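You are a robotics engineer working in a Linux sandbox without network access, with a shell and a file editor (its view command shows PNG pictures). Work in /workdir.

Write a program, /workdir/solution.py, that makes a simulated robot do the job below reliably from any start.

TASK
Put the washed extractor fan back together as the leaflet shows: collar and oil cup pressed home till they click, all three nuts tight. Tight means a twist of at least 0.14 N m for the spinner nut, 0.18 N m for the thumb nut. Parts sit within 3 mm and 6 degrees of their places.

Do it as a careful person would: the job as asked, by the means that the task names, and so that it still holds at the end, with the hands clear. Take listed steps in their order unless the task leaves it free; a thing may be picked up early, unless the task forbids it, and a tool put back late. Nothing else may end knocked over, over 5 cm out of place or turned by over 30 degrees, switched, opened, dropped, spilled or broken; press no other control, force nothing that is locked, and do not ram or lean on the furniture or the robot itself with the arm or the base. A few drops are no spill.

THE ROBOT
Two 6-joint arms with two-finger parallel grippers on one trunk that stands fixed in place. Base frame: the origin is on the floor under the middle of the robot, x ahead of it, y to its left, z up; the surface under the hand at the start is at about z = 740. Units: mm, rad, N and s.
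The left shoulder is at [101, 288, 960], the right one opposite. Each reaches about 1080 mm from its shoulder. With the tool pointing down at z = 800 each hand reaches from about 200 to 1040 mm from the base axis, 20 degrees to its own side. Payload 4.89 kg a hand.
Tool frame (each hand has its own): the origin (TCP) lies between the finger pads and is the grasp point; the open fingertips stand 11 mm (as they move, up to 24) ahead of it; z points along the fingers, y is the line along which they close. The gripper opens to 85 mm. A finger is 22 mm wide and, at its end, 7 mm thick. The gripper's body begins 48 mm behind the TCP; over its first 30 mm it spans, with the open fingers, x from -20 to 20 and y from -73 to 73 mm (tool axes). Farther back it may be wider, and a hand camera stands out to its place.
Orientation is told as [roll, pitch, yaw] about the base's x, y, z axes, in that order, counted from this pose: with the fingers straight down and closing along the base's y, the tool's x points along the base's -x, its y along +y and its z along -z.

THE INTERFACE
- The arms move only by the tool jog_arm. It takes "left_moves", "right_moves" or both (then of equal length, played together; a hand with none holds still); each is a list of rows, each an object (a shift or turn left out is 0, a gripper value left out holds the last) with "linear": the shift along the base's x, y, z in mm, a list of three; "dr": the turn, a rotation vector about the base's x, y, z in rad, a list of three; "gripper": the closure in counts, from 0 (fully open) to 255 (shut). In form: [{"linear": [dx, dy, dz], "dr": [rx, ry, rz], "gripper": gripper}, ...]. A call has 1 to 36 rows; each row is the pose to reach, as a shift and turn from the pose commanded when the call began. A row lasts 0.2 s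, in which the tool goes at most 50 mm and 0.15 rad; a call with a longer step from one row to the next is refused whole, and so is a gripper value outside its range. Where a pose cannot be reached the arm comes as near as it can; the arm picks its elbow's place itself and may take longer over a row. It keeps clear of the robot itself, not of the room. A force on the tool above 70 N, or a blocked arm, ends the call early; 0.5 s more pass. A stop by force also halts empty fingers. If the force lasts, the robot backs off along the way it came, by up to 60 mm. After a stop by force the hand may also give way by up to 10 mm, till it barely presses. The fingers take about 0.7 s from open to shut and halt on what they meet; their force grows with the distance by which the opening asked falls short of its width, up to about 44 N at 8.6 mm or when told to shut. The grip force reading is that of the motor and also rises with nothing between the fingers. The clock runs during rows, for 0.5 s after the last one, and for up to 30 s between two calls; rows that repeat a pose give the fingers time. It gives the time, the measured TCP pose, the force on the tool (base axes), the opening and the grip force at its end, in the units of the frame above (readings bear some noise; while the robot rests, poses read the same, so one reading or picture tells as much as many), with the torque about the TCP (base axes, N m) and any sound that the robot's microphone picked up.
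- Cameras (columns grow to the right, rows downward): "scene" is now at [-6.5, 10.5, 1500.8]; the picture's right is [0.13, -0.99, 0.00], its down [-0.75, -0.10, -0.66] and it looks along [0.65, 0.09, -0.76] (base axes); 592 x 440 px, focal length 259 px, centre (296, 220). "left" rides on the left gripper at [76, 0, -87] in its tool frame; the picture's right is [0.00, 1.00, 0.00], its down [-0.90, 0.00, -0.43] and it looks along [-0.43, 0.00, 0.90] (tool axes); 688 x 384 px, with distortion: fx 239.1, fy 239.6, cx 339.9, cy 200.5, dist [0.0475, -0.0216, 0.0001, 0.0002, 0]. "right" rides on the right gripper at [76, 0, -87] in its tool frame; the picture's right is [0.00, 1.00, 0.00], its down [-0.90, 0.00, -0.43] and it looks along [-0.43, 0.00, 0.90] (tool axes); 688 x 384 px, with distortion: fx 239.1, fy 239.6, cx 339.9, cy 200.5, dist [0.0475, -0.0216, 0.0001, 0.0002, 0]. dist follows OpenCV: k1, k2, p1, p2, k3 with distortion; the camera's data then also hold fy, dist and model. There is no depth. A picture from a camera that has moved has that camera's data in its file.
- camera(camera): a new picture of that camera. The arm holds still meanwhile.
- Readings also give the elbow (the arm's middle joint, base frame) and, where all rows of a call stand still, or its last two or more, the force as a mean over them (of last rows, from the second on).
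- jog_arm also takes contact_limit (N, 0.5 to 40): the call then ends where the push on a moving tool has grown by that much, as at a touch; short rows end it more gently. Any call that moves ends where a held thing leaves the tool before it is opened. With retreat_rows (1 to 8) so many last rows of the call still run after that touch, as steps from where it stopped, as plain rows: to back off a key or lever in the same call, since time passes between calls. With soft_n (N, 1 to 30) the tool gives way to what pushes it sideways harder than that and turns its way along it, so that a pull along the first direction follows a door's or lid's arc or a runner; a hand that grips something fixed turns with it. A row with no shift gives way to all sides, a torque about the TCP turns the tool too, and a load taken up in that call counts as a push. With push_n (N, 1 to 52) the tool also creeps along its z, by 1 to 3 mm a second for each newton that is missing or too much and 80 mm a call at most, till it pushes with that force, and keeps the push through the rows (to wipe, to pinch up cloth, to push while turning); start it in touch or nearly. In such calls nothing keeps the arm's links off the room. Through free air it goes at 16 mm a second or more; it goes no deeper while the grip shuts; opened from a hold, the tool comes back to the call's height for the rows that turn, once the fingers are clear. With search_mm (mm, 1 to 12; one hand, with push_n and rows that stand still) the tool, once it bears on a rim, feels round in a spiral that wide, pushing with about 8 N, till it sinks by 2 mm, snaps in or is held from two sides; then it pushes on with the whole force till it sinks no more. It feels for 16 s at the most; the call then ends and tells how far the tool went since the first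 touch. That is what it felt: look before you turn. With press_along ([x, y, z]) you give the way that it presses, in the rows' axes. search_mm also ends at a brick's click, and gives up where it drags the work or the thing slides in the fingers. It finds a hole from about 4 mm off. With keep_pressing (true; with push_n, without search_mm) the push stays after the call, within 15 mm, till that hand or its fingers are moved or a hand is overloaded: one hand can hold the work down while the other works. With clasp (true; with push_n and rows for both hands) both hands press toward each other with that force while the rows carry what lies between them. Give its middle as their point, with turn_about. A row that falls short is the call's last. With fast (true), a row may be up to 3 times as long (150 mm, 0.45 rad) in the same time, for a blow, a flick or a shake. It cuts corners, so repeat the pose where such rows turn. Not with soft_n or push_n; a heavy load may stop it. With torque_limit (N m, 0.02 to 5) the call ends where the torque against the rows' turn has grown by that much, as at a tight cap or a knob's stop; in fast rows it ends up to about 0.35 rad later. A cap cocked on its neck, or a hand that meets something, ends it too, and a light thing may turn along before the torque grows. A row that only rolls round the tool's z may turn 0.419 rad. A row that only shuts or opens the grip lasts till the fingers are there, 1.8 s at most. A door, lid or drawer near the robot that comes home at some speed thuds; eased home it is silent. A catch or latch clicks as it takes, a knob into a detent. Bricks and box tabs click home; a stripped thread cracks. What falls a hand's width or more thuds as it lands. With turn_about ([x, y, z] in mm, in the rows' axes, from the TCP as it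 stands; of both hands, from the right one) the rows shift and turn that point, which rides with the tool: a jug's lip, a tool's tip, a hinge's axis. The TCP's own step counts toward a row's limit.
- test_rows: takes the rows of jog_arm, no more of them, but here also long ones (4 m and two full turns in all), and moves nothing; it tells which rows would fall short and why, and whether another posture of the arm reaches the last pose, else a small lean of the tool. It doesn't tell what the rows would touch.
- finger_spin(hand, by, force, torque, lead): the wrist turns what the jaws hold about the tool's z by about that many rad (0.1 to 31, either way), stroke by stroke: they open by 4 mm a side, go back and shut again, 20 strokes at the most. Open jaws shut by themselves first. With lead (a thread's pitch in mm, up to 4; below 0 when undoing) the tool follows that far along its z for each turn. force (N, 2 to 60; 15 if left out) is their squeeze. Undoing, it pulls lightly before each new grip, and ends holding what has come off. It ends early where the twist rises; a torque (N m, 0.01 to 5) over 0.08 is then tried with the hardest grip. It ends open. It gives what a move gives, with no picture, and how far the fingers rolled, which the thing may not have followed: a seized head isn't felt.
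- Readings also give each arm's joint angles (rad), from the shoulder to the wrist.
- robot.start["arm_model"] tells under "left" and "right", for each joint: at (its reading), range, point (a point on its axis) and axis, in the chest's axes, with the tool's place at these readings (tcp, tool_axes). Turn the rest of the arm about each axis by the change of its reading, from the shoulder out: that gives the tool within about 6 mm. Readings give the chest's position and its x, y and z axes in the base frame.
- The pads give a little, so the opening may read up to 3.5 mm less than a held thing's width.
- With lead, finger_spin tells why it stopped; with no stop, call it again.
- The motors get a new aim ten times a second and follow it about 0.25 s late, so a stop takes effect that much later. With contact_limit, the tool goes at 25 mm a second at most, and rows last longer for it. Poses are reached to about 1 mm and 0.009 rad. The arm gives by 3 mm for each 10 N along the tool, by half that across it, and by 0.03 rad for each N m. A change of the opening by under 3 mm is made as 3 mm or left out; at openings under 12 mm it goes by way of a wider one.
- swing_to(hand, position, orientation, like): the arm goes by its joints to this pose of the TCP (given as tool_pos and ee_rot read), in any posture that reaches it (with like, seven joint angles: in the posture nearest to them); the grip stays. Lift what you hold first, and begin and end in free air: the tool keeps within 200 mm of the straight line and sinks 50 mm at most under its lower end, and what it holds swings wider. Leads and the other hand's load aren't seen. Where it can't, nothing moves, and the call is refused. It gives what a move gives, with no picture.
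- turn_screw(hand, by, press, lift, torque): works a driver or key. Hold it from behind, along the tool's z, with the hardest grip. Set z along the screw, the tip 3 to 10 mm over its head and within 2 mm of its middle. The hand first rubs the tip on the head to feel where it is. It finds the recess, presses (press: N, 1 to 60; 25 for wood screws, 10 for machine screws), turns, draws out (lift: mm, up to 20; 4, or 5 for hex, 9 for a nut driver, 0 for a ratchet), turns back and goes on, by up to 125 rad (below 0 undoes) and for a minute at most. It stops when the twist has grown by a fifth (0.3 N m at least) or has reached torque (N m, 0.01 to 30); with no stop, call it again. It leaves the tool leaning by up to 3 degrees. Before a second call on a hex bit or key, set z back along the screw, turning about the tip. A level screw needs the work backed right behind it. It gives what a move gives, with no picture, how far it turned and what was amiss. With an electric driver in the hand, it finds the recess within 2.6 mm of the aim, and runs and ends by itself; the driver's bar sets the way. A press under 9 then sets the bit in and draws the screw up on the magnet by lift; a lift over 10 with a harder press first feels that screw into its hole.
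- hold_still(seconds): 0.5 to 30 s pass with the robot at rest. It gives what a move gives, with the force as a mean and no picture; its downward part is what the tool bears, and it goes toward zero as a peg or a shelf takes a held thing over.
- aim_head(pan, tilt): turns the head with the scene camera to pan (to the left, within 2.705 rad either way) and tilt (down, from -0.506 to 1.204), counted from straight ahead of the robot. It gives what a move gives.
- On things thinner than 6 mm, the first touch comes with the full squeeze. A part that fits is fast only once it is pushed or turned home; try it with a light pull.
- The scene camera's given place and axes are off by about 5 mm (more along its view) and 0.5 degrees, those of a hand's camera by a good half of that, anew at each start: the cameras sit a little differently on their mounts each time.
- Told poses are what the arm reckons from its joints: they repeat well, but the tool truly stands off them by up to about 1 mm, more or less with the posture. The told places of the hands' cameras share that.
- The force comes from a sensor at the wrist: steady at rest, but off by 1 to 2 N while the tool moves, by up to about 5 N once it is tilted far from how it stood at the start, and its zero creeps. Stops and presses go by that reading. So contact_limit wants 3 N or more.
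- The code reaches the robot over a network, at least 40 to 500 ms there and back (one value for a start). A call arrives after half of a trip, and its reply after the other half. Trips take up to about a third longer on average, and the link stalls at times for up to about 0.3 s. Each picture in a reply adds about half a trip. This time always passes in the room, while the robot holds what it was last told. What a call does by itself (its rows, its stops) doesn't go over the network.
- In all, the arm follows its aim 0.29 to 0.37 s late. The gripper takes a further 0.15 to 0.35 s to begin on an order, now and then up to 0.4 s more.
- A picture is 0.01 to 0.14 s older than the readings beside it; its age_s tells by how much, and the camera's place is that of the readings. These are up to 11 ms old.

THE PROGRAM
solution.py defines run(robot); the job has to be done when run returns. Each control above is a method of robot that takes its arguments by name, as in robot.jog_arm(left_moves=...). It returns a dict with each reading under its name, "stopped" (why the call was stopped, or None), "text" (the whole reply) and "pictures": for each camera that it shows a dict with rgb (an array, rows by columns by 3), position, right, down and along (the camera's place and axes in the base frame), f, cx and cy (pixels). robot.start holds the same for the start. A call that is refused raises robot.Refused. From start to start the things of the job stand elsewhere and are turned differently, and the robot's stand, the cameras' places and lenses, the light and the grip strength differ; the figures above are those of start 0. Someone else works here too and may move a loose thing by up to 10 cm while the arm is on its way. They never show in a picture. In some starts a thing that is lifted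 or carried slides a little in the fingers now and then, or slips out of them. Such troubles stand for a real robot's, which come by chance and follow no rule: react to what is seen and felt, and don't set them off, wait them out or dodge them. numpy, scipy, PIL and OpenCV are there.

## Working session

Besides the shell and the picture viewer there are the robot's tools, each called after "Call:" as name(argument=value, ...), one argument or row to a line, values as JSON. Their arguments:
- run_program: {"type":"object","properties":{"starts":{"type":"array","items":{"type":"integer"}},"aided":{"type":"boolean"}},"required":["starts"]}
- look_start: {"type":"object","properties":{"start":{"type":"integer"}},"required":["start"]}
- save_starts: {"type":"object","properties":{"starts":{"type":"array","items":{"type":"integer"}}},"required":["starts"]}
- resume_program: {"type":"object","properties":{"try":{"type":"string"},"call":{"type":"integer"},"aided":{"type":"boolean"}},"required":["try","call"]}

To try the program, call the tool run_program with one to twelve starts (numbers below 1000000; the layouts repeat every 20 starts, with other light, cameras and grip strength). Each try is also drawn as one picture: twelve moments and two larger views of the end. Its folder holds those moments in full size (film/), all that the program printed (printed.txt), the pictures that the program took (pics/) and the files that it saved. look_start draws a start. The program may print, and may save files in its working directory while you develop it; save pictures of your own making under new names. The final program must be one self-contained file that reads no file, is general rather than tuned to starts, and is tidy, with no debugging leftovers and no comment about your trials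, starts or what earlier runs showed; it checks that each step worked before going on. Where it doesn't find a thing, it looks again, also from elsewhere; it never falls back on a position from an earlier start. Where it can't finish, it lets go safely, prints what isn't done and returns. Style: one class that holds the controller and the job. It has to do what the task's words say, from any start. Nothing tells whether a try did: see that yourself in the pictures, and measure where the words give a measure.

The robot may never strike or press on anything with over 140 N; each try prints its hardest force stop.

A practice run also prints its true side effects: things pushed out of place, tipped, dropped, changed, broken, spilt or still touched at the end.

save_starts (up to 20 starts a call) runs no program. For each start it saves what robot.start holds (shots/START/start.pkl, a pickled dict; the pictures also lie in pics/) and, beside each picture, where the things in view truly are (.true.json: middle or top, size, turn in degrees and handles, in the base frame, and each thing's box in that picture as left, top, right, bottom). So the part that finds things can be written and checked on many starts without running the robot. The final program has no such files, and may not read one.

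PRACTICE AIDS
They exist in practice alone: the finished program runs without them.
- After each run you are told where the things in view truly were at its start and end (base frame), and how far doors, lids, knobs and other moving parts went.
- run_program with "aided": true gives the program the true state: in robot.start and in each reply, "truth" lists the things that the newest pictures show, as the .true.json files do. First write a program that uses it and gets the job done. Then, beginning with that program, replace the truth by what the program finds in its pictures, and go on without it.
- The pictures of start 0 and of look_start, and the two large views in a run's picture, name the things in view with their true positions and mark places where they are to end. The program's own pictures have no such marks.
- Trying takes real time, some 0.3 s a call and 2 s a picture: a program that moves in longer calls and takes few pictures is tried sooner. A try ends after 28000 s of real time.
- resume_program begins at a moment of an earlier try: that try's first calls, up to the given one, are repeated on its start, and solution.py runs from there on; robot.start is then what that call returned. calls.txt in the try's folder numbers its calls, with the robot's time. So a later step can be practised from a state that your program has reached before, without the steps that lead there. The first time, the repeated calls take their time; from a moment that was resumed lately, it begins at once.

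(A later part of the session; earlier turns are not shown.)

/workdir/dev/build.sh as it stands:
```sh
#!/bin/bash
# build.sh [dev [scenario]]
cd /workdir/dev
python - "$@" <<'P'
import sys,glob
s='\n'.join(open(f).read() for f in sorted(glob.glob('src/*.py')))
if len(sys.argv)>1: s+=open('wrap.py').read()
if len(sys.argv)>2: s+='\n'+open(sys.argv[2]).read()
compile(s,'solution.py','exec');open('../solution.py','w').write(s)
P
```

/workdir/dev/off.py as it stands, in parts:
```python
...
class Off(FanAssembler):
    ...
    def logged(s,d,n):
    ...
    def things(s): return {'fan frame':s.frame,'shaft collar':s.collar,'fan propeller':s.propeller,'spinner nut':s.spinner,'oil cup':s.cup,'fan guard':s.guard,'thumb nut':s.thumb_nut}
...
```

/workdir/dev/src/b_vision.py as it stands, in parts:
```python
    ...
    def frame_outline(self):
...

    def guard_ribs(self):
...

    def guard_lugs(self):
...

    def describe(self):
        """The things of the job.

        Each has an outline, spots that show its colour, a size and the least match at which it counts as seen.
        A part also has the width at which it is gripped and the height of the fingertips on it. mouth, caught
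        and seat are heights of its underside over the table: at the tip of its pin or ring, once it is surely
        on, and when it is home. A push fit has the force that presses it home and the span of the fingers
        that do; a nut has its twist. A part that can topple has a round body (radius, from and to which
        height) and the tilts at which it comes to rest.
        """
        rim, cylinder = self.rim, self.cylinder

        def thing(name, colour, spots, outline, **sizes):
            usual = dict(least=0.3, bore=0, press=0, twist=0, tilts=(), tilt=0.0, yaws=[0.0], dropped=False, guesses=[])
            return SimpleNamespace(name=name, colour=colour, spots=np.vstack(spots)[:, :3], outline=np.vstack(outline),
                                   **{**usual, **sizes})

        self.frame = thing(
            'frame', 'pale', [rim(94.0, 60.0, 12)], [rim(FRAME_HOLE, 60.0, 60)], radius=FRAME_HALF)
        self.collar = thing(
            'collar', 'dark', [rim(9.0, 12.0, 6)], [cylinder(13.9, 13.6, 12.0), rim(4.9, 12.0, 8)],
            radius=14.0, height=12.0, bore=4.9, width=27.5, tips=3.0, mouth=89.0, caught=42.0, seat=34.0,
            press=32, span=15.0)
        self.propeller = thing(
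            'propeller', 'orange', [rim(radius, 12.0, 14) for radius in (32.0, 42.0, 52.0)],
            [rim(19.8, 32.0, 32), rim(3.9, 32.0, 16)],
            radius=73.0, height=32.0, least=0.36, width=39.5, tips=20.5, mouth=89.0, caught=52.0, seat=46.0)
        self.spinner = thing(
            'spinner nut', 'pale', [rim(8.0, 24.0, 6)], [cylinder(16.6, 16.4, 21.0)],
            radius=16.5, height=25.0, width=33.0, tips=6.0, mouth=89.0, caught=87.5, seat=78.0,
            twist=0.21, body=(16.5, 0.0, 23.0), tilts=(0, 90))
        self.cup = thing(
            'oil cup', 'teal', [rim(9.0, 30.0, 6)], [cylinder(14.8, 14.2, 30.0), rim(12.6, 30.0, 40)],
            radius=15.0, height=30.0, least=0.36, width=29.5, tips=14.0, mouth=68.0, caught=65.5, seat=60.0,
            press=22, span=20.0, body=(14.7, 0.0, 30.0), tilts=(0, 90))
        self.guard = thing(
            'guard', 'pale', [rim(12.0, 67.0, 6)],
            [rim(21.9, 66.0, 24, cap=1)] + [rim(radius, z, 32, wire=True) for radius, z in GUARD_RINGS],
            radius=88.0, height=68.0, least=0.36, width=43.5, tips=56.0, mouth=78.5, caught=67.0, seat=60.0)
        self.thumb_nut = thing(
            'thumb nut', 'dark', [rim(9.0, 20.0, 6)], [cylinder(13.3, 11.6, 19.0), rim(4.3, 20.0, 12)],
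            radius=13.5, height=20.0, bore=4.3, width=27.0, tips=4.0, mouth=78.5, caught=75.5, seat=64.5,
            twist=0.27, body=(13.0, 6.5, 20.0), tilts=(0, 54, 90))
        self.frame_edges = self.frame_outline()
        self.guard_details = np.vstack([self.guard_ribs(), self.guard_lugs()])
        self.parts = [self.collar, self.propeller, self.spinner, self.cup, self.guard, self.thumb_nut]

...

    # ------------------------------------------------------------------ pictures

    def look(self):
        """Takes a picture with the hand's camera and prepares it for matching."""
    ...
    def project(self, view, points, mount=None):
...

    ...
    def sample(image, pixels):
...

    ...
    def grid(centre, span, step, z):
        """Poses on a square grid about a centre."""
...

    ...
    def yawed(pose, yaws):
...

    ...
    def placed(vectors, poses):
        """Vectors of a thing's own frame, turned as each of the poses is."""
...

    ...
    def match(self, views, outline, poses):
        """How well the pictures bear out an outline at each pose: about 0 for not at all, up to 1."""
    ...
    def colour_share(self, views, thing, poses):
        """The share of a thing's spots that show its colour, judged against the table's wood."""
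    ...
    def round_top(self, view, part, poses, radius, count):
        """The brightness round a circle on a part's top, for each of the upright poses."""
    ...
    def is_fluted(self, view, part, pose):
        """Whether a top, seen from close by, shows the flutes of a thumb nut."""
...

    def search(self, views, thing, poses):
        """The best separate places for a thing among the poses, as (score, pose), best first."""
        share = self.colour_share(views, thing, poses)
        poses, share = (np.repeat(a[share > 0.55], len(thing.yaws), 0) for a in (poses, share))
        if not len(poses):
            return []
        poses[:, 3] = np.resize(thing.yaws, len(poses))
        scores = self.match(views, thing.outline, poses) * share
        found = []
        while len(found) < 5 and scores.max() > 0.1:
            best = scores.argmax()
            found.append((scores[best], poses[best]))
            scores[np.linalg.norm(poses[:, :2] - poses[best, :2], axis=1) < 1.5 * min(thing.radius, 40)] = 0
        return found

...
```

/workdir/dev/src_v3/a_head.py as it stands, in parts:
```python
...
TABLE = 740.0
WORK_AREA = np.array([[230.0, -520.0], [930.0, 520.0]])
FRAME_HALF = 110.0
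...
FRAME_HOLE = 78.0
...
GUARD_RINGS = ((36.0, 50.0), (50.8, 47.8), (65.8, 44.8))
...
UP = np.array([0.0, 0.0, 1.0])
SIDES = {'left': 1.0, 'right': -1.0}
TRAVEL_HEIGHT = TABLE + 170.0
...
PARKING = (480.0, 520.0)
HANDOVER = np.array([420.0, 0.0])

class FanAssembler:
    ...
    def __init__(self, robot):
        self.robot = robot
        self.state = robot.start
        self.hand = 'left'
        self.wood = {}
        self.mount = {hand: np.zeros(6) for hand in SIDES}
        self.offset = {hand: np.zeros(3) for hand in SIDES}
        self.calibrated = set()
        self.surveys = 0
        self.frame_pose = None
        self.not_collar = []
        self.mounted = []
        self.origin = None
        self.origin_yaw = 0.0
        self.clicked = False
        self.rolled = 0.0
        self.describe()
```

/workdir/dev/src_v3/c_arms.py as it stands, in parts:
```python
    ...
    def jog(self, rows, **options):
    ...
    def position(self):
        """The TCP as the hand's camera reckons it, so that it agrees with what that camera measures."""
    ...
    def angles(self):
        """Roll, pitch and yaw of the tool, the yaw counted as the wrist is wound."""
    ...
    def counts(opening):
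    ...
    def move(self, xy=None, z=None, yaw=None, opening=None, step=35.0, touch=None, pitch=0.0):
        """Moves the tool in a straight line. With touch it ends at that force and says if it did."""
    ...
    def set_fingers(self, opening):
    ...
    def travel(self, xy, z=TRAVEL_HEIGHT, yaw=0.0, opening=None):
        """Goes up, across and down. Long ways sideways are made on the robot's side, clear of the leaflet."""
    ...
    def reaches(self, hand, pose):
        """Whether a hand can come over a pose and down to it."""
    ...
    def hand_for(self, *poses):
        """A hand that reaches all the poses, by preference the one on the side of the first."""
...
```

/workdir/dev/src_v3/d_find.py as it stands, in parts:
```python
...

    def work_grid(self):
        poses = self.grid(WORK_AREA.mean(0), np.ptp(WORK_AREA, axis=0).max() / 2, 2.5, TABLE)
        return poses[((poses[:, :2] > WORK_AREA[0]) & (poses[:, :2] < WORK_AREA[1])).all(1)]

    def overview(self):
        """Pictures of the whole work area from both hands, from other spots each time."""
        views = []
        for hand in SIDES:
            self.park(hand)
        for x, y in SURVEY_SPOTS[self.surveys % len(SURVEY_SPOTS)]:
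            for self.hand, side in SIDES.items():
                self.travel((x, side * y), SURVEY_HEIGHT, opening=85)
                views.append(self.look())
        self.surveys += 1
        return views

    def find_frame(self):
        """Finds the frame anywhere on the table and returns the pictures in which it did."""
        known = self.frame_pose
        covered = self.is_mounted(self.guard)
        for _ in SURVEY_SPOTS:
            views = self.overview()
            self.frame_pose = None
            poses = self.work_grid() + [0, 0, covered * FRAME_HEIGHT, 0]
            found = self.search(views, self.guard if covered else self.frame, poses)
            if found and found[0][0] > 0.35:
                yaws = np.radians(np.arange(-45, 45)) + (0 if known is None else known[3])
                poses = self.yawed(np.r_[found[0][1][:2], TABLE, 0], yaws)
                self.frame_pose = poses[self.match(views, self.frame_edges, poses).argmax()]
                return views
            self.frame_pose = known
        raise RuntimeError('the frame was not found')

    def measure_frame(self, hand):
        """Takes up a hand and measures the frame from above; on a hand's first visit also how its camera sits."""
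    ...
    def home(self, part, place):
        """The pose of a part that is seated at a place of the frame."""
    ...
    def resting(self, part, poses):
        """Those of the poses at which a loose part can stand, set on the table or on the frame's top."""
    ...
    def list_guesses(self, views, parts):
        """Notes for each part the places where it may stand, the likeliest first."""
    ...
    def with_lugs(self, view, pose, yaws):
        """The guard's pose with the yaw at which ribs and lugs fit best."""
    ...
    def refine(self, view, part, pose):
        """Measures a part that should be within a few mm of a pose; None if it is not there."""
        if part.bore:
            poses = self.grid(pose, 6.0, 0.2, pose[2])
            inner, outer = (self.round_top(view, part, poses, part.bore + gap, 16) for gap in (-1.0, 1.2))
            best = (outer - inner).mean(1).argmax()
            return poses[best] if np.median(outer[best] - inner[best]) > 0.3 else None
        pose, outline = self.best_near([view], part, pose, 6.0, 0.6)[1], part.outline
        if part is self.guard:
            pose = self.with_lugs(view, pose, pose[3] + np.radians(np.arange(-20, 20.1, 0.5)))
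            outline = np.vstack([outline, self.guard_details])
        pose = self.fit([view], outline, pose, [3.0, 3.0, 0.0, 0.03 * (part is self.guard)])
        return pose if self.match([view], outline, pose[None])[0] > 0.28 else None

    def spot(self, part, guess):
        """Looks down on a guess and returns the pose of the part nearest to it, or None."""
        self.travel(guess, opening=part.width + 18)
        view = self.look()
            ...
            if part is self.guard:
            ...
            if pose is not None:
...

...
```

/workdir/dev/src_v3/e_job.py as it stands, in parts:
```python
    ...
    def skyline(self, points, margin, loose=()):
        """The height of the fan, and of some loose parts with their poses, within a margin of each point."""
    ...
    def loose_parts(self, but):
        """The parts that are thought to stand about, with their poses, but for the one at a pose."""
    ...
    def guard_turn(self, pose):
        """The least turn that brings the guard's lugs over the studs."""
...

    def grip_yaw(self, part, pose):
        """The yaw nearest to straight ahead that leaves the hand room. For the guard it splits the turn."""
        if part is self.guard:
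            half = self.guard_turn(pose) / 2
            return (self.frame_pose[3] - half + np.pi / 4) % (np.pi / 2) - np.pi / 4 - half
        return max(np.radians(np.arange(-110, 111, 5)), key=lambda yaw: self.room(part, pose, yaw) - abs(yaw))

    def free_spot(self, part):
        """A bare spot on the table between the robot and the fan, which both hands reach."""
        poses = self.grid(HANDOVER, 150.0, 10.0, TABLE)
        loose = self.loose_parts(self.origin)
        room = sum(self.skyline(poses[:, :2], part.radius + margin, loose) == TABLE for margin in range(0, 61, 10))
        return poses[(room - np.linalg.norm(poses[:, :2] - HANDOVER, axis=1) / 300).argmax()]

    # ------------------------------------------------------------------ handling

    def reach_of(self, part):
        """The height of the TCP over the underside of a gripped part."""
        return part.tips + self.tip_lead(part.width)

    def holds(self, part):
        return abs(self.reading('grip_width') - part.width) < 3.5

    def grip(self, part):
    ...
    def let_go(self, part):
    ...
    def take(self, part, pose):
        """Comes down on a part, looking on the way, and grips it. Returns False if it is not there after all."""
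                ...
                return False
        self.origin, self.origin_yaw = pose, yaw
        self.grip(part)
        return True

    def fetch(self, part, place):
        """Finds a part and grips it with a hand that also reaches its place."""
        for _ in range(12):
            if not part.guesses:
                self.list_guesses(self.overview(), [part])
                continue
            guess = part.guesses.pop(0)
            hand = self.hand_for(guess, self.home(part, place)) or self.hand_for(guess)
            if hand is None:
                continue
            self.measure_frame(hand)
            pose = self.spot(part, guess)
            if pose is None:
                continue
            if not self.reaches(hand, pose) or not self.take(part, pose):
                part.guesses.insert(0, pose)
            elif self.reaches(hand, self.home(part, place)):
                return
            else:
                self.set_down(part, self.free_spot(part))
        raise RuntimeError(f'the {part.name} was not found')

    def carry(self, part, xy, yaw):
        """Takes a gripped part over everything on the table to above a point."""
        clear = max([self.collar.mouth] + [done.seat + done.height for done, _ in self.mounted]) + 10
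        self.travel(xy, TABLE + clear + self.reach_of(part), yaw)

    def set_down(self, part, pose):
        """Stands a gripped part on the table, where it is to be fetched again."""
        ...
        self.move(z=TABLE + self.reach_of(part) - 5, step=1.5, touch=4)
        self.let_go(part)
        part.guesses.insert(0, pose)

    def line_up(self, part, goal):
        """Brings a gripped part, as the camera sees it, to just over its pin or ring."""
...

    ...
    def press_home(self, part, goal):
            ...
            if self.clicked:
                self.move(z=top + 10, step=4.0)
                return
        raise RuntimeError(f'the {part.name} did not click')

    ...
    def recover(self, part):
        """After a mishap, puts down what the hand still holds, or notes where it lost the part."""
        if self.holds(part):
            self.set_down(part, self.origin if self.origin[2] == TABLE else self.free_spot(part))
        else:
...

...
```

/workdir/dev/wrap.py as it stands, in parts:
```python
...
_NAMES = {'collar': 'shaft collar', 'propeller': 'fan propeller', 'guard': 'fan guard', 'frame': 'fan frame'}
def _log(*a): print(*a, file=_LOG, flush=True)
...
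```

View /tmp/a.png

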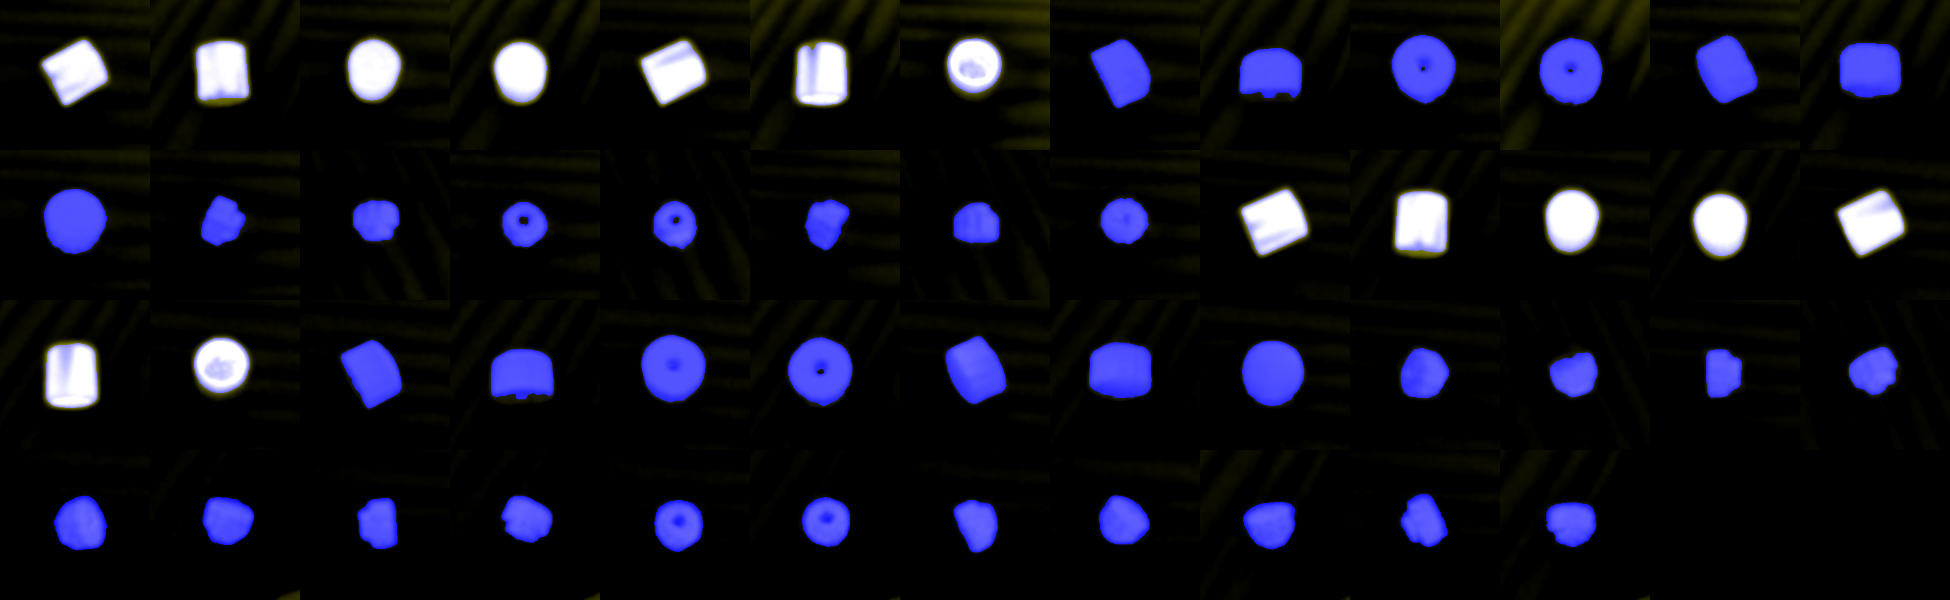

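```bash
cd /workdir/dev; cp src_v3/* src/; python - <<'E'
import re
def sub(f,a,b):
    s=open(f).read(); assert s.count(a)==1,(f,a,s.count(a)); open(f,'w').write(s.replace(a,b))
def between(f,a,b,new):
    s=open(f).read();i=s.index(a);j=s.index(b,i) if b else len(s);open(f,'w').write(s[:i]+new+s[j:])
V='src/b_vision.py';F='src/d_find.py';J='src/e_job.py';A='src/a_head.py';C='src/c_arms.py'
between(V,'    def describe(self):','    # ------------------------------------------------------------------ pictures','''    def describe(self):
        """The things of the job.

        Each has an outline, spots that show its colour, a size and the least match at which it counts as seen.
        A part also has the width at which it is gripped and the height of the fingertips on it. mouth, caught
        and seat are heights of its underside over the table: at the tip of its pin or ring, once it is surely
        on, and when it is home. A push fit has the force that presses it home and the span of the fingers
        that do; a nut has its twist. A part that can topple has the tilts at which it comes to rest and its
        rims (radius, height), of which the first two bound the body that is gripped.
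        """
        rim, cylinder = self.rim, self.cylinder

        def thing(name, colour, spots, outline, **sizes):
            usual = dict(least=0.3, bore=0, press=0, twist=0, tilts=(), tilt=0.0, dropped=False, guesses=[])
            return SimpleNamespace(name=name, colour=colour, spots=np.vstack(spots)[:, :3],
                                   outline=np.vstack(outline), **{**usual, **sizes})

        self.frame = thing(
            'frame', 'pale', [rim(94.0, 60.0, 12)], [rim(FRAME_HOLE, 60.0, 60)], radius=FRAME_HALF)
        self.collar = thing(
            'collar', 'dark', [rim(9.0, 12.0, 6)], [cylinder(13.9, 13.6, 12.0), rim(4.9, 12.0, 8)],
            radius=14.0, height=12.0, bore=4.9, width=27.5, tips=3.0, mouth=89.0, caught=42.0, seat=34.0,
            press=32, span=15.0)
        self.propeller = thing(
            'propeller', 'orange', [rim(radius, 12.0, 14) for radius in (32.0, 42.0, 52.0)],
            [rim(19.8, 32.0, 32), rim(3.9, 32.0, 16)],
            radius=73.0, height=32.0, least=0.36, width=39.5, tips=20.5, mouth=89.0, caught=52.0, seat=46.0)
        self.spinner = thing(
            'spinner nut', 'pale', [rim(8.0, 24.0, 6)], [cylinder(16.6, 16.4, 21.0)],
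            radius=16.5, height=25.0, width=33.0, tips=6.0, mouth=89.0, caught=87.5, seat=78.0,
            twist=0.21, tilts=(0, 90), rims=((16.5, 0.0), (16.5, 22.0)))
        self.cup = thing(
            'oil cup', 'teal', [rim(9.0, 30.0, 6)], [cylinder(14.8, 14.2, 30.0), rim(12.6, 30.0, 40)],
            radius=15.0, height=30.0, least=0.36, width=29.5, tips=14.0, mouth=68.0, caught=65.5, seat=60.0,
            press=22, span=20.0, tilts=(0, 90), rims=((14.7, 0.0), (14.7, 30.0)))
        self.guard = thing(
            'guard', 'pale', [rim(12.0, 67.0, 6)],
            [rim(21.9, 66.0, 24, cap=1)] + [rim(radius, z, 32, wire=True) for radius, z in GUARD_RINGS],
            radius=88.0, height=68.0, least=0.36, width=43.5, tips=56.0, mouth=78.5, caught=67.0, seat=60.0)
        self.thumb_nut = thing(
            'thumb nut', 'dark', [rim(9.0, 20.0, 6)], [cylinder(13.3, 11.6, 19.0), rim(4.3, 20.0, 12)],
            radius=13.5, height=20.0, bore=4.3, width=27.0, tips=4.0, mouth=78.5, caught=75.5, seat=64.5,
            twist=0.27, tilts=(0, 54, 90), rims=((13.0, 6.5), (13.0, 20.0), (8.5, 0.0)))
        self.frame_edges = self.frame_outline()
        self.guard_details = np.vstack([self.guard_ribs(), self.guard_lugs()])
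        self.parts = [self.collar, self.propeller, self.spinner, self.cup, self.guard, self.thumb_nut]

    def posture(self, part, tilt):
        """A dropped part as it rests with its top tilted toward its yaw. At no tilt either end may be up."""
        (radius, low), (_, high) = part.rims[:2]
        turn = Rotation.from_rotvec([0.0, tilt, 0.0])
        hull = turn.apply(np.vstack([self.rim(r, z - (low + high) / 2, 24)[:, :3] for r, z in part.rims]))
        middle = -hull[:, 2].min()
        outline = self.cylinder(radius, radius, high - low)
        outline[:, 2] -= (high - low) / 2
        outline[:, :12] = turn.apply(outline[:, :12].reshape(-1, 3)).reshape(-1, 12)
        outline[:, 2] += middle
        lying = dict(tilt=tilt, height=2 * middle, tips=middle - 6, bore=0, least=0.2) if tilt else {}
        return SimpleNamespace(**{**vars(part), 'outline': outline, 'hull': hull + middle * UP, **lying})

''')
sub(V,'''    def search(self, views, thing, poses):''','''    def hollow(self, view, part, poses, radius):
        """How much darker than round it a hole in a part's top shows, at points of its rim, for each pose."""
        inner, outer = (self.round_top(view, part, poses, radius + gap, 16) for gap in (-1.0, 1.2))
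        return outer - inner

    def is_upright(self, view, part, pose):
        """Whether a standing part, seen from close by, has its right end up."""
        if part.name == self.thumb_nut.name:
            return self.is_fluted(view, part, pose)
        is_cup = part.name == self.cup.name
        contrast = self.hollow(view, part, self.grid(pose, 2.0, 0.4, pose[2]), 12.6 if is_cup else 4.0)
        return (np.median(contrast, axis=1).max() > 0.15) == is_cup

    def silhouette(self, view, pose):
        """The pixels of the small part that lies at a pose on the table, told from the wood by their hue."""
        steps = np.arange(-120, 121) / 3
        pixels = self.project(view, pose[:3] + 14 * UP) + np.stack(np.meshgrid(steps, steps), -1)
        hue = self.sample(view.smooth, pixels) @ [-1.0, 0.0, 1.0]
        core = np.s_[100:141, 100:141]
        _, labels = cv2.connectedComponents(np.uint8(2 * hue > np.median(hue[core]) + np.percentile(hue, 20)))
        return pixels[labels == np.bincount(labels[core].ravel(), minlength=2)[1:].argmax() + 1]

    def search(self, views, thing, poses):''')
sub(F,'''            inner, outer = (self.round_top(view, part, poses, part.bore + gap, 16) for gap in (-1.0, 1.2))
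            best = (outer - inner).mean(1).argmax()
            return poses[best] if np.median(outer[best] - inner[best]) > 0.3 else None''','''            contrast = self.hollow(view, part, poses, part.bore)
            best = contrast.mean(1).argmax()
            return poses[best] if np.median(contrast[best]) > 0.3 else None''')
sub(F,'pose[None])[0] > 0.28 else None','pose[None])[0] > part.least else None')
between(F,'    def spot(self',None,'''    def examine(self, part, pose):
        """Tells from its silhouettes how a dropped part rests. Returns its posture and pose."""
        ways = self.rim(1.0, 0.0, 36)[:, :2].T
        shapes = [self.posture(part, np.radians(tilt)) for tilt in part.tilts]
        poses = self.yawed(pose, np.radians(np.arange(0, 360, 5)))
        misses = np.zeros((len(shapes), len(poses)))
        for yaw in (-1.1, 1.1, 0.0):
            self.travel(pose, yaw=yaw)
            view = self.look()
            seen = (self.silhouette(view, pose) @ ways).max(0, initial=-1e4)
            for miss, shape in zip(misses, shapes):
                drawn = (self.project(view, self.placed(shape.hull, poses) + pose[:3]) @ ways).max(1)
                miss += np.linalg.norm(np.fft.rfft(seen - drawn)[:, 2:8], axis=1) / 18
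        misses[1:] += 0.4 + 0.01 * np.cos(poses[:, 3] - self.tipping_yaw)
        shape, best = np.unravel_index(misses.argmin(), misses.shape)
        return shapes[shape], self.refine(view, shapes[shape], poses[best])

    def spot(self, part, guess):
        """Looks down on a guess, from other sides if need be. Returns the nearest such part's shape and pose."""
        toppled = part.dropped and part.tilts
        shape = self.posture(part, 0.0) if toppled else part
        for yaw in (0.0, -1.1, 1.1):
            self.travel(guess, yaw=yaw, opening=part.width + 18)
            view = self.look()
            found = self.search([view], shape, self.resting(part, self.grid(guess, 120.0, 1.25, TABLE)))
            found = [pose for score, pose in found if score > max(0.28, 0.6 * found[0][0])]
            for pose in sorted(found, key=lambda pose: np.linalg.norm(pose[:2] - guess[:2])):
                if toppled and pose[2] == TABLE:
                    return self.examine(part, pose)
                if part is self.guard:
                    pose = self.with_lugs(view, pose, np.radians(np.arange(0, 180, 0.75)))
                pose = self.refine(view, shape, pose)
                if pose is not None:
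                    return shape, pose
        return shape, None

    def seen_on(self, part, place):
        """Looks at a part's pin or ring. Returns the part's pose there, or None if it is not on it."""
        goal = self.home(part, place)
        poses = np.vstack([self.grid(goal, 1.0, 0.5, z) for z in TABLE + np.arange(part.seat, part.caught)])
        for yaw in (0.0, 0.8):
            self.travel(goal, max(goal[2] + part.height + 60, TRAVEL_HEIGHT - 30), yaw, part.width + 18)
            view = self.look()
            scores = self.match([view], part.outline, poses) * (self.colour_share([view], part, poses) > 0.55)
            if scores.max() > 0.38:
                return np.r_[goal[:2], poses[scores.argmax(), 2:]]
        return None
''')
sub(A,"HANDOVER = np.array([420.0, 0.0])","SPARE_AREA = np.array([[385.0, -320.0], [560.0, 320.0]])\nTIPPING_PITCH = np.radians(65)")
sub(A,"        self.clicked = False\n","        self.tipping_yaw = 0.0\n        self.upright = True\n        self.clicked = False\n")
between(F,'    def work_grid(self):','    def overview','''    def area_grid(self, area, step):
        poses = self.grid(area.mean(0), np.ptp(area, axis=0).max() / 2, step, TABLE)
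        return poses[((poses[:, :2] > area[0]) & (poses[:, :2] < area[1])).all(1)]

''')
s=open(F).read().replace('self.work_grid()','self.area_grid(WORK_AREA, 2.5)');open(F,'w').write(s)
between(J,'    def grip_yaw(self','    # ------------------------------------------------------------------ handling','''    def grip_yaw(self, part, pose):
        """The yaw nearest to straight ahead that leaves the hand room.

        For the guard it splits the turn. A toppled part is gripped across its axis, if possible with its top
        toward the camera, since tipping then stands it up.
        """
        if part is self.guard:
            half = self.guard_turn(pose) / 2
            return (self.frame_pose[3] - half + np.pi / 4) % (np.pi / 2) - np.pi / 4 - half
        if part.tilt:
            yaws = [yaw for yaw in (pose[3] + [0, np.pi]) % (2 * np.pi) - np.pi if abs(yaw) < 2.3]
            return max(yaws, key=lambda yaw: min(self.room(part, pose, yaw), 6))
        return max(np.radians(np.arange(-110, 111, 5)), key=lambda yaw: self.room(part, pose, yaw) - abs(yaw))

    def free_spot(self, part, lane=0.0):
        """A bare spot on the table near the robot, with a bare lane of that length toward the hand's side."""
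        poses = self.area_grid(SPARE_AREA, 10.0)
        points = poses[:, None, :2] + np.linspace(0, lane, 9)[:, None] * [0, SIDES[self.hand]]
        loose = self.loose_parts(self.origin)
        room = sum((self.skyline(points, part.radius + margin, loose) == TABLE).all(1) for margin in range(0, 71, 10))
        return poses[(room - np.linalg.norm(poses[:, :2] - [SPARE_AREA[0, 0] + 30, 0], axis=1) / 200).argmax()]

''')
sub(J,'''        self.origin, self.origin_yaw = pose, yaw
''','''        self.origin, self.origin_yaw = pose, yaw
        self.upright = not (part.dropped and part.tilts) or not part.tilt and self.is_upright(view, part, pose)
''')
between(J,'    def fetch(self','    def carry(','''    def fetch(self, part, place):
        """Finds a part and grips it, right way up, with a hand that also reaches its place."""
        for _ in range(14):
            if not part.guesses:
                self.list_guesses(self.overview(), [part])
                continue
            guess = part.guesses.pop(0)
            hand = self.hand_for(guess, self.home(part, place)) or self.hand_for(guess)
            if hand is None:
                continue
            self.measure_frame(hand)
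            shape, pose = self.spot(part, guess)
            if pose is None:
                continue
            if not self.reaches(hand, pose) or not self.take(shape, pose):
                part.guesses.insert(0, pose)
            elif not self.upright:
                self.tip_over(part)
            elif not self.reaches(hand, self.home(part, place)):
                self.set_down(part, self.free_spot(part))
            else:
                return
        raise RuntimeError(f'the {part.name} could not be picked up')

''')
sub(J,'''    def line_up(self''','''    def tip_over(self, part):
        """Sets a gripped part down with the hand tilted, so that it ends a quarter turn further on."""
        pose = self.free_spot(part, lane=240.0)
        self.tipping_yaw = SIDES[self.hand] * np.pi / 2
        self.carry(part, pose, self.tipping_yaw)
        self.move(pitch=TIPPING_PITCH)
        self.move(z=TABLE + 42, pitch=TIPPING_PITCH, step=20.0)
        self.move(z=TABLE + 18, pitch=TIPPING_PITCH, step=1.5, touch=4)
        self.set_fingers(part.width + 16)
        self.move(z=TRAVEL_HEIGHT, pitch=TIPPING_PITCH, step=20.0)
        self.move(pitch=0.0)
        part.guesses.insert(0, pose)

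    def line_up(self''')
sub(J,"                self.move(z=top + 10, step=4.0)\n","                self.jog([{'linear': [0.0, 0.0, rise]} for rise in (4.0, 8.0, 12.0)])\n")
sub(J,'''        if self.holds(part):
            self.set_down''','''        part.dropped = True
        if self.holds(part):
            self.set_down''')
sub(J,'''        self.let_go(part)
        if self.seen_on(part, place) is None:
''','''        self.let_go(part)
        if not (part.press or part.twist) and self.seen_on(part, place) is None:
''')
E
sed -i 's/extra = (.DBG . + _short(self.debug) if name == .seen_on. else ..) + /extra = /; s/.stand_up., .hunt./"tip_over", "examine", "is_upright", "free_spot"/' wrap.py; grep -n "TRUTH" wrap.py; grep -n "for _n" wrap.py
cat > t19.py <<'E'
from off import *
import re
o=Off();T=o.things()
for d in ('020_start5','020_start9','019_start4','019_start9'):
  d='../runs/'+d
  for l in open(d+'/log.txt'):
    if l.startswith('SHOT') and ('low' in l or 'mid' in l) and 'collar' not in l:
        n=int(l.split()[-1]);v=o.logged(d,n)
        if not v.truth: continue
        t=min(v.truth,key=lambda t:np.hypot(*(t['centre'][:2]-v.tcp[:2])));part=T[t['name']]
        if t['tilt']!=180: continue
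        sh=o.posture(part,0.);p=o.refine(v,sh,np.r_[t['centre'][:2],TABLE,0])
        if p is None: print(n,t['name'],None);continue
        ring = np.mean([o.round_top(v, part, p[None], radius, 96)[0] for radius in (7, 8, 9, 10)], 0)
        print(d[-10:],n,t['name'],p[:2]-t['centre'][:2],'%.2f'%o.match([v],sh.outline,p[None])[0],o.is_upright(v,sh,p),'%.3f'%np.median(o.hollow(v,sh,o.grid(p,2,.4,TABLE),12.6 if 'cup' in part.name else 4.),axis=1).max(),'%.4f'%(abs(np.fft.rfft(ring)[13])/48))
print('upright')
for d in sorted(glob.glob('../runs/01[68]_*')):
  L=open(d+'/log.txt').read();out=''
  for m in re.finditer(r'p(\d+) t\d+ take \w \((spinner nut|oil cup|thumb nut)\) -> True',L):
        n=int(m[1]);v=o.logged(d,n);part=T[m[2]]
        sh=o.posture(part,0.);p=o.refine(v,sh,np.r_[v.tcp[:2],TABLE,0])
        if p is None: out+=' NONE';continue
        ring = np.mean([o.round_top(v, part, p[None], radius, 96)[0] for radius in (7, 8, 9, 10)], 0)
        out+=' | %s %.2f %s '%(m[2][:3],o.match([v],sh.outline,p[None])[0],o.is_upright(v,sh,p))+('%.3f'%np.median(o.hollow(v,sh,o.grid(p,2,.4,TABLE),12.6 if 'cup' in part.name else 4.),axis=1).max() if 'thumb' not in m[2] else '%.4f'%(abs(np.fft.rfft(ring)[13])/48))
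  print(d[-10:],out)
E
python t19.py
```

```text
54:            extra = ' TRUTH ' + str([(np.array(t['centre']).round().tolist(), t['tilt']) for t in spy.truth if t['name'] == _NAMES.get(a[0].name, a[0].name)])
61:for _n in ('find_frame', 'measure_frame', 'list_guesses', 'refine', 'spot', 'grip_yaw', 'take', 'fetch', 'line_up', 'lower', 'press_home', 'tighten', 'install', 'set_down', 'seen_on', 'recover', "tip_over", "examine", "is_upright", "free_spot"):
020_start5 21 oil cup [2.02 2.01] 0.75 False 0.141 0.0010
020_start5 22 oil cup [2.23 0.95] 0.67 False 0.131 0.0007
020_start5 38 spinner nut [ 2.48 -1.02] 0.59 False 0.431 0.0007
020_start5 39 spinner nut [ 3.23 -1.42] 0.57 False 0.339 0.0028
020_start5 75 thumb nut [-0.6  0. ] 0.27 False 1.167 0.0050
020_start5 76 thumb nut [-1.2  0.2] 0.24 False 1.185 0.0041
020_start9 21 oil cup [1.75 1.71] 0.72 False 0.095 0.0011
020_start9 22 oil cup [1.73 1.82] 0.64 False 0.060 0.0005
020_start9 38 spinner nut [ 2.99 -0.76] 0.72 False 0.655 0.0009
020_start9 39 spinner nut [ 3.44 -1.46] 0.67 False 0.440 0.0035
019_start4 25 thumb nut [-0.4 -1.4] 0.27 False 0.837 0.0022
019_start4 26 thumb nut [-0.4 -1. ] 0.26 False 0.979 0.0022
upright
016_start0 
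016_start1 
016_start2 
016_start3 
016_start4 
016_start5 
018_start2  | spi 0.62 True 0.012 | oil 0.53 True 1.400 | thu 0.49 True 0.0373 | thu 0.44 True 0.0806
018_start3  | spi 0.55 True 0.001 | oil 0.65 True 1.396 | thu 0.41 True 0.0365 | thu 0.40 True 0.0751
018_start6  | spi 0.61 True -0.004 | oil 0.67 True 1.414 | thu 0.41 True 0.0463 | thu 0.44 True 0.0476
018_start7  | spi 0.58 True 0.001 | oil 0.66 True 1.333 | thu 0.42 True 0.0830 | thu 0.38 True 0.0146
018_start8  | spi 0.49 True -0.005 | oil 0.56 True 1.482 | thu 0.46 True 0.0440 | thu 0.44 True 0.0429
018_start9  | spi 0.61 True -0.003 | oil 0.65 True 1.333 | thu 0.45 True 0.0367 | thu 0.41 True 0.0460
```

```bash
cd /workdir/dev; python - <<'E'
def sub(f,a,b):
    s=open(f).read(); assert s.count(a)==1,(f,a,s.count(a)); open(f,'w').write(s.replace(a,b))
sub('src/b_vision.py','''        is_cup = part.name == self.cup.name
        contrast = self.hollow(view, part, self.grid(pose, 2.0, 0.4, pose[2]), 12.6 if is_cup else 4.0)
        return (np.median(contrast, axis=1).max() > 0.15) == is_cup
''','''        poses = self.grid(pose, 2.0, 0.4, pose[2])
        if part.name == self.cup.name:
            return np.median(self.hollow(view, part, poses, 12.6), axis=1).max() > 0.5
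        return np.median(self.hollow(view, part, poses, 4.0), axis=1).max() < 0.15
''')
E
cat > t20.py <<'E'
from off import *
import re
o=Off();T=o.things();T['collar']=o.collar
for d in sorted(glob.glob('../runs/01[689]_*')+glob.glob('../runs/020_*')):
  L=open(d+'/log.txt').read();out=''
  for m in re.finditer(r'p(\d+) t\d+ take .*?(collar|thumb nut).*-> True',L):
        n=int(m[1]);v=o.logged(d,n);part=T[m[2]]
        p=o.refine(v,part,np.r_[v.tcp[:2],TABLE,0])
        if p is None: out+=' NONE';continue
        F=np.array([abs(np.fft.rfft(o.round_top(v, part, p[None], radius, 96)[0]))/48 for radius in (7,8,9,10,11)])
        ring = np.mean([o.round_top(v, part, p[None], radius, 96)[0] for radius in (7, 8, 9, 10)], 0);f=abs(np.fft.rfft(ring))/48
        out+=' | %s %.4f %.4f '%(m[2][:3],f[13],f[26])
  print(d[-10:],out)
E
python t20.py
cat > sc5.py <<'E'
def _scenario(j,spy):
    carry=j.carry;done=[]
    rng=np.random.default_rng(int(spy.start['right_tool_pos'][0]*10))
    def drop(part,xy,yaw):
        if len(done)>len(j.mounted): return carry(part,xy,yaw)
        done.append(1)
        if part.name not in _DROP: return carry(part,xy,yaw)
        f=rng.uniform(*_WAY);p=j.position()[:2]
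        carry(part,p+f*(xy[:2]-p),j.angles()[2])
        j.jog([{'linear':[0,0,0],'gripper':j.counts(part.width+8)}]*3);j.set_fingers(0)
        j.look();T=[(np.array(t['centre']).round().tolist(),t['tilt']) for t in spy.truth if t['name']==_NAMES.get(part.name,part.name)]
        print('DROP',part.name,'%.2f'%f,j.position().round(),T);_log('DROP',part.name,T)
        raise RuntimeError('forced slip')
    j.carry=drop
E
(cat sc5.py; echo "_DROP=('collar','propeller','spinner nut','oil cup','guard','thumb nut');_WAY=(0,0.15)") > /tmp/sc.py; ./build.sh dev /tmp/sc.py
```

```text
016_start0  | col 0.0014 0.0003  | thu 0.0277 0.0014 
016_start1  | col 0.0015 0.0001  | thu 0.0863 0.0034  | thu 0.0898 0.0014 
016_start2  | col 0.0065 0.0014  | col 0.0075 0.0018  | thu 0.0766 0.0064  | thu 0.0330 0.0036 
016_start3  | col 0.0016 0.0001  | thu 0.0440 0.0043  | thu 0.0731 0.0054 
016_start4  | col 0.0006 0.0008  | thu 0.0245 0.0030  | thu 0.0471 0.0035 
016_start5  | col 0.0027 0.0010  | thu 0.0379 0.0018  | thu 0.0404 0.0017 
018_start2  | col 0.0038 0.0017  | thu 0.0373 0.0042  | thu 0.0806 0.0067 
018_start3  | col 0.0015 0.0007  | thu 0.0365 0.0037  | thu 0.0751 0.0050 
018_start6  | col 0.0006 0.0005  | thu 0.0463 0.0027  | thu 0.0476 0.0018 
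018_start7  | col 0.0017 0.0004  | thu 0.0830 0.0027  | thu 0.0146 0.0011 
018_start8  | col 0.0003 0.0004  | thu 0.0440 0.0011  | thu 0.0429 0.0008 
018_start9  | col 0.0027 0.0009  | thu 0.0367 0.0013  | thu 0.0460 0.0010 
019_start4  | thu 0.0233 0.0033 
019_start9  | thu 0.0366 0.0021 
020_start5  | col 0.0048 0.0008  | thu 0.0362 0.0028 
020_start9  | col 0.0031 0.0006  | thu 0.0400 0.0033 
```

Call:
run_program(
  starts=[2,3,7],
  aided=true,
)

```text
start 2: the program ran to its end; ended at 950 s after 886 calls; force stops 0; side effects: none; picture: runs/022_start2/film.png
truly, at the start (base frame, mm): fan frame middle [596.0, 95.0, 785.0], turned -85.0 degrees; fan propeller middle [663.0, -196.0, 756.0], turned -33.0 degrees; fan guard middle [719.0, 361.0, 774.0], turned -83.0 degrees; shaft collar middle [758.0, -29.0, 746.0], turned -107.0 degrees; spinner nut middle [426.0, 89.0, 753.0], turned -75.0 degrees; oil cup middle [404.0, -274.0, 755.0], turned -36.0 degrees; thumb nut middle [464.0, 290.0, 750.0], turned 90.0 degrees; thumb nut middle [362.0, 75.0, 750.0], turned 41.0 degrees; brass nut middle [507.0, 560.0, 749.0], turned -90.0 degrees; brass nut middle [587.0, 560.0, 749.0], turned -90.0 degrees; cross bar middle [547.0, 630.0, 748.0], turned 0.0 degrees; radish round middle [422.0, 746.0, 757.0], turned -90.0 degrees
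truly, at the end (base frame, mm): fan frame middle [596.0, 95.0, 785.0], turned -85.0 degrees; fan propeller middle [663.0, -196.0, 756.0], turned -33.0 degrees; fan guard middle [719.0, 361.0, 774.0], turned -83.0 degrees; shaft collar middle [737.0, -8.0, 746.0], turned -95.0 degrees; spinner nut middle [426.0, 89.0, 753.0], turned -75.0 degrees; oil cup middle [404.0, -274.0, 755.0], turned -36.0 degrees; thumb nut middle [464.0, 290.0, 750.0], turned 90.0 degrees; thumb nut middle [362.0, 75.0, 750.0], turned 41.0 degrees; omelette dish middle [512.0, -525.0, 758.0], turned 110.0 degrees; brass nut middle [507.0, 560.0, 749.0], turned -90.0 degrees; chestnut dish middle [512.0, -440.0, 758.0], turned -50.0 degrees; fish cake dish middle [512.0, -610.0, 758.0], turned 30.0 degrees; roe dish middle [597.0, -525.0, 758.0], turned -130.0 degrees; brass nut middle [587.0, 560.0, 749.0], turned -90.0 degrees; lotus root dish middle [597.0, -440.0, 758.0], turned -170.0 degrees; cross bar middle [547.0, 630.0, 748.0], turned 0.0 degrees
EVENT 47 89.8 thud None [741.8, -16.9, 865.7]
DROP collar 0.10 [743. -18. 866.] [([737.0, -8.0, 746.0], 0)]
Mishap: forced slip.
Mishap: the collar could not be picked up.
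Mishap: the collar could not be picked up.
Mishap: the collar could not be picked up.
Mishap: the collar could not be picked up.
Stopped: the collar could not be put on. Not done: collar, propeller, spinner nut, oil cup, guard, thumb nut, thumb nut

start 3: the program ran to its end; ended at 1450 s after 647 calls; force stops 1, the hardest at 70 N; side effects: ny bean tipped; ny bean was pushed out of place; ny bean was dropped, not set down; picture: runs/022_start3/film.png
truly, at the start (base frame, mm): fan frame middle [635.0, 54.0, 785.0], turned -80.0 degrees; fan propeller middle [603.0, -262.0, 756.0], turned -29.0 degrees; fan guard middle [751.0, 409.0, 774.0], turned 74.0 degrees; shaft collar middle [428.0, 38.0, 746.0], turned -123.0 degrees; spinner nut middle [429.0, -258.0, 753.0], turned -85.0 degrees; oil cup middle [422.0, 107.0, 755.0], turned -148.0 degrees; thumb nut middle [327.0, 113.0, 750.0], turned 16.0 degrees; thumb nut middle [390.0, 281.0, 750.0], turned 69.0 degrees; brass nut middle [587.0, 560.0, 749.0], turned -90.0 degrees; brass nut middle [507.0, 560.0, 749.0], turned -90.0 degrees; chestnut dish middle [512.0, -440.0, 758.0], turned -50.0 degrees; lotus root dish middle [597.0, -440.0, 758.0], turned -170.0 degrees; leaflet middle [891.0, -13.0, 873.0], turned -87.0 degrees; prawn dish middle [682.0, -440.0, 758.0], turned 70.0 degrees; cross bar middle [547.0, 630.0, 748.0], turned 0.0 degrees
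truly, at the end (base frame, mm): fan frame middle [635.0, 54.0, 785.0], turned -80.0 degrees; fan propeller middle [636.0, 56.0, 802.0], turned -29.0 degrees; fan guard middle [635.0, 55.0, 834.0], turned 100.0 degrees; spinner nut middle [635.0, 54.0, 831.0], turned -78.0 degrees; oil cup middle [565.0, -47.0, 815.0], turned -146.0 degrees; thumb nut middle [739.0, -18.0, 815.0], turned -11.0 degrees; thumb nut middle [204.0, -237.0, 754.0], turned 35.0 degrees; omelette dish middle [512.0, -525.0, 758.0], turned 110.0 degrees; brass nut middle [507.0, 560.0, 749.0], turned -90.0 degrees; chestnut dish middle [514.0, -437.0, 758.0], turned -51.0 degrees; fish cake dish middle [512.0, -610.0, 758.0], turned 30.0 degrees; roe dish middle [597.0, -525.0, 758.0], turned -130.0 degrees; brass nut middle [587.0, 560.0, 749.0], turned -90.0 degrees; lotus root dish middle [597.0, -440.0, 758.0], turned -170.0 degrees; cross bar middle [547.0, 630.0, 748.0], turned 0.0 degrees; pea dish middle [682.0, -525.0, 758.0], turned -10.0 degrees
EVENT 48 109.2 thud None [432.7, 38.0, 866.0]
DROP collar 0.02 [433.  38. 866.] [([433.0, 35.0, 746.0], 0)]
Mishap: forced slip.
EVENT 124 243.9 thud None [605.6, -230.7, 882.1]
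DROP propeller 0.10 [ 605. -231.  882.] [([606.0, -228.0, 756.0], 0)]
Mishap: forced slip.
EVENT 187 339.1 thud None [442.4, -238.1, 868.2]
DROP spinner nut 0.06 [ 443. -238.  868.] [([441.0, -231.0, 753.0], 0)]
Mishap: forced slip.
EVENT 260 612.9 thud None [430.4, 98.4, 889.7]
DROP oil cup 0.06 [431.  98. 890.] [([430.0, 92.0, 755.0], 0)]
Mishap: forced slip.
EVENT 333 739.6 thud None [736.3, 363.7, 930.2]
DROP guard 0.13 [736. 364. 930.] [([735.0, 367.0, 774.0], 0)]
Mishap: forced slip.
EVENT 391 830.9 thud None [440.7, 238.2, 905.5]
DROP thumb nut 0.14 [441. 239. 905.] [([327.0, 113.0, 750.0], 0), ([453.0, 108.0, 750.0], 180)]
Mishap: forced slip.
EVENT 503 1183.5 thud, thud None [451.5, 103.0, 905.5]
DROP thumb nut 0.06 [451. 103. 905.] [([739.0, -18.0, 815.0], 0), ([209.0, -233.0, 754.0], 90)]
Mishap: forced slip.
Mishap: the fingers missed the thumb nut.
EVENT 588 1335.0 thud None [608.7, 54.8, 945.2]
Mishap: stopped in row 7 (right hand): the force on the tool passed its limit at 70 N (the readings are from after the stop); the commanded pose is now the measured one.
Mishap: the right hand fell short of its aim.
Mishap: the right hand fell short of its aim.
Stopped: the thumb nut could not be put on. Not done: thumb nut

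start 7: the program ran to its end; ended at 644 s after 302 calls; force stops 0; side effects: none; picture: runs/022_start7/film.png
truly, at the start (base frame, mm): fan frame middle [604.0, 42.0, 785.0], turned -89.0 degrees; fan propeller middle [654.0, -240.0, 756.0], turned 171.0 degrees; fan guard middle [517.0, 310.0, 774.0], turned -110.0 degrees; shaft collar middle [391.0, -190.0, 746.0], turned 15.0 degrees; spinner nut middle [535.0, -167.0, 753.0], turned 88.0 degrees; oil cup middle [418.0, -23.0, 755.0], turned 87.0 degrees; thumb nut middle [442.0, -104.0, 750.0], turned 30.0 degrees; thumb nut middle [564.0, -109.0, 750.0], turned -163.0 degrees; lotus root dish middle [597.0, -440.0, 758.0], turned -170.0 degrees; chestnut dish middle [512.0, -440.0, 758.0], turned -50.0 degrees; prawn dish middle [682.0, -440.0, 758.0], turned 70.0 degrees; leaflet middle [881.0, -7.0, 873.0], turned -93.0 degrees; roe dish middle [597.0, -525.0, 758.0], turned -130.0 degrees; omelette dish middle [512.0, -525.0, 758.0], turned 110.0 degrees; pea dish middle [682.0, -525.0, 758.0], turned -10.0 degrees; brass nut middle [587.0, 560.0, 749.0], turned -90.0 degrees
truly, at the end (base frame, mm): fan frame middle [604.0, 42.0, 785.0], turned -89.0 degrees; fan propeller middle [603.0, 40.0, 802.0], turned 167.0 degrees; fan guard middle [517.0, 310.0, 774.0], turned -110.0 degrees; spinner nut middle [604.0, 42.0, 831.0], turned -179.0 degrees; oil cup middle [418.0, -23.0, 755.0], turned 87.0 degrees; thumb nut middle [442.0, -104.0, 750.0], turned 30.0 degrees; thumb nut middle [564.0, -109.0, 750.0], turned -163.0 degrees; omelette dish middle [512.0, -525.0, 758.0], turned 110.0 degrees; chestnut dish middle [512.0, -440.0, 758.0], turned -50.0 degrees;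 fish cake dish middle [512.0, -610.0, 758.0], turned 30.0 degrees; roe dish middle [597.0, -525.0, 758.0], turned -130.0 degrees; lotus root dish middle [597.0, -440.0, 758.0], turned -170.0 degrees; bean dish middle [597.0, -610.0, 758.0], turned -90.0 degrees; leaflet middle [881.0, -7.0, 873.0], turned -93.0 degrees; pea dish middle [682.0, -525.0, 758.0], turned -10.0 degrees; prawn dish middle [682.0, -440.0, 758.0], turned 70.0 degrees
EVENT 46 105.2 thud None [409.5, -172.1, 865.4]
DROP collar 0.08 [ 410. -173.  865.] [([409.0, -193.0, 746.0], 0)]
Mishap: forced slip.
EVENT 122 223.2 thud None [650.7, -212.4, 881.7]
DROP propeller 0.09 [ 651. -212.  882.] [([649.0, -215.0, 756.0], 0)]
Mishap: forced slip.
EVENT 192 319.8 thud None [541.0, -148.0, 868.3]
DROP spinner nut 0.09 [ 541. -148.  868.] [([506.0, -160.0, 757.0], 90)]
Mishap: forced slip.
Mishap: the left hand fell short of its aim.
Mishap: the left hand fell short of its aim.
Mishap: the left hand fell short of its aim.
Mishap: the left hand fell short of its aim.
Mishap: the left hand fell short of its aim.
Stopped: the oil cup could not be put on. Not done: oil cup, guard, thumb nut, thumb nut
The left hand could not be parked: the left hand fell short of its aim.
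The left hand could not be parked: the left hand fell short of its aim.
```

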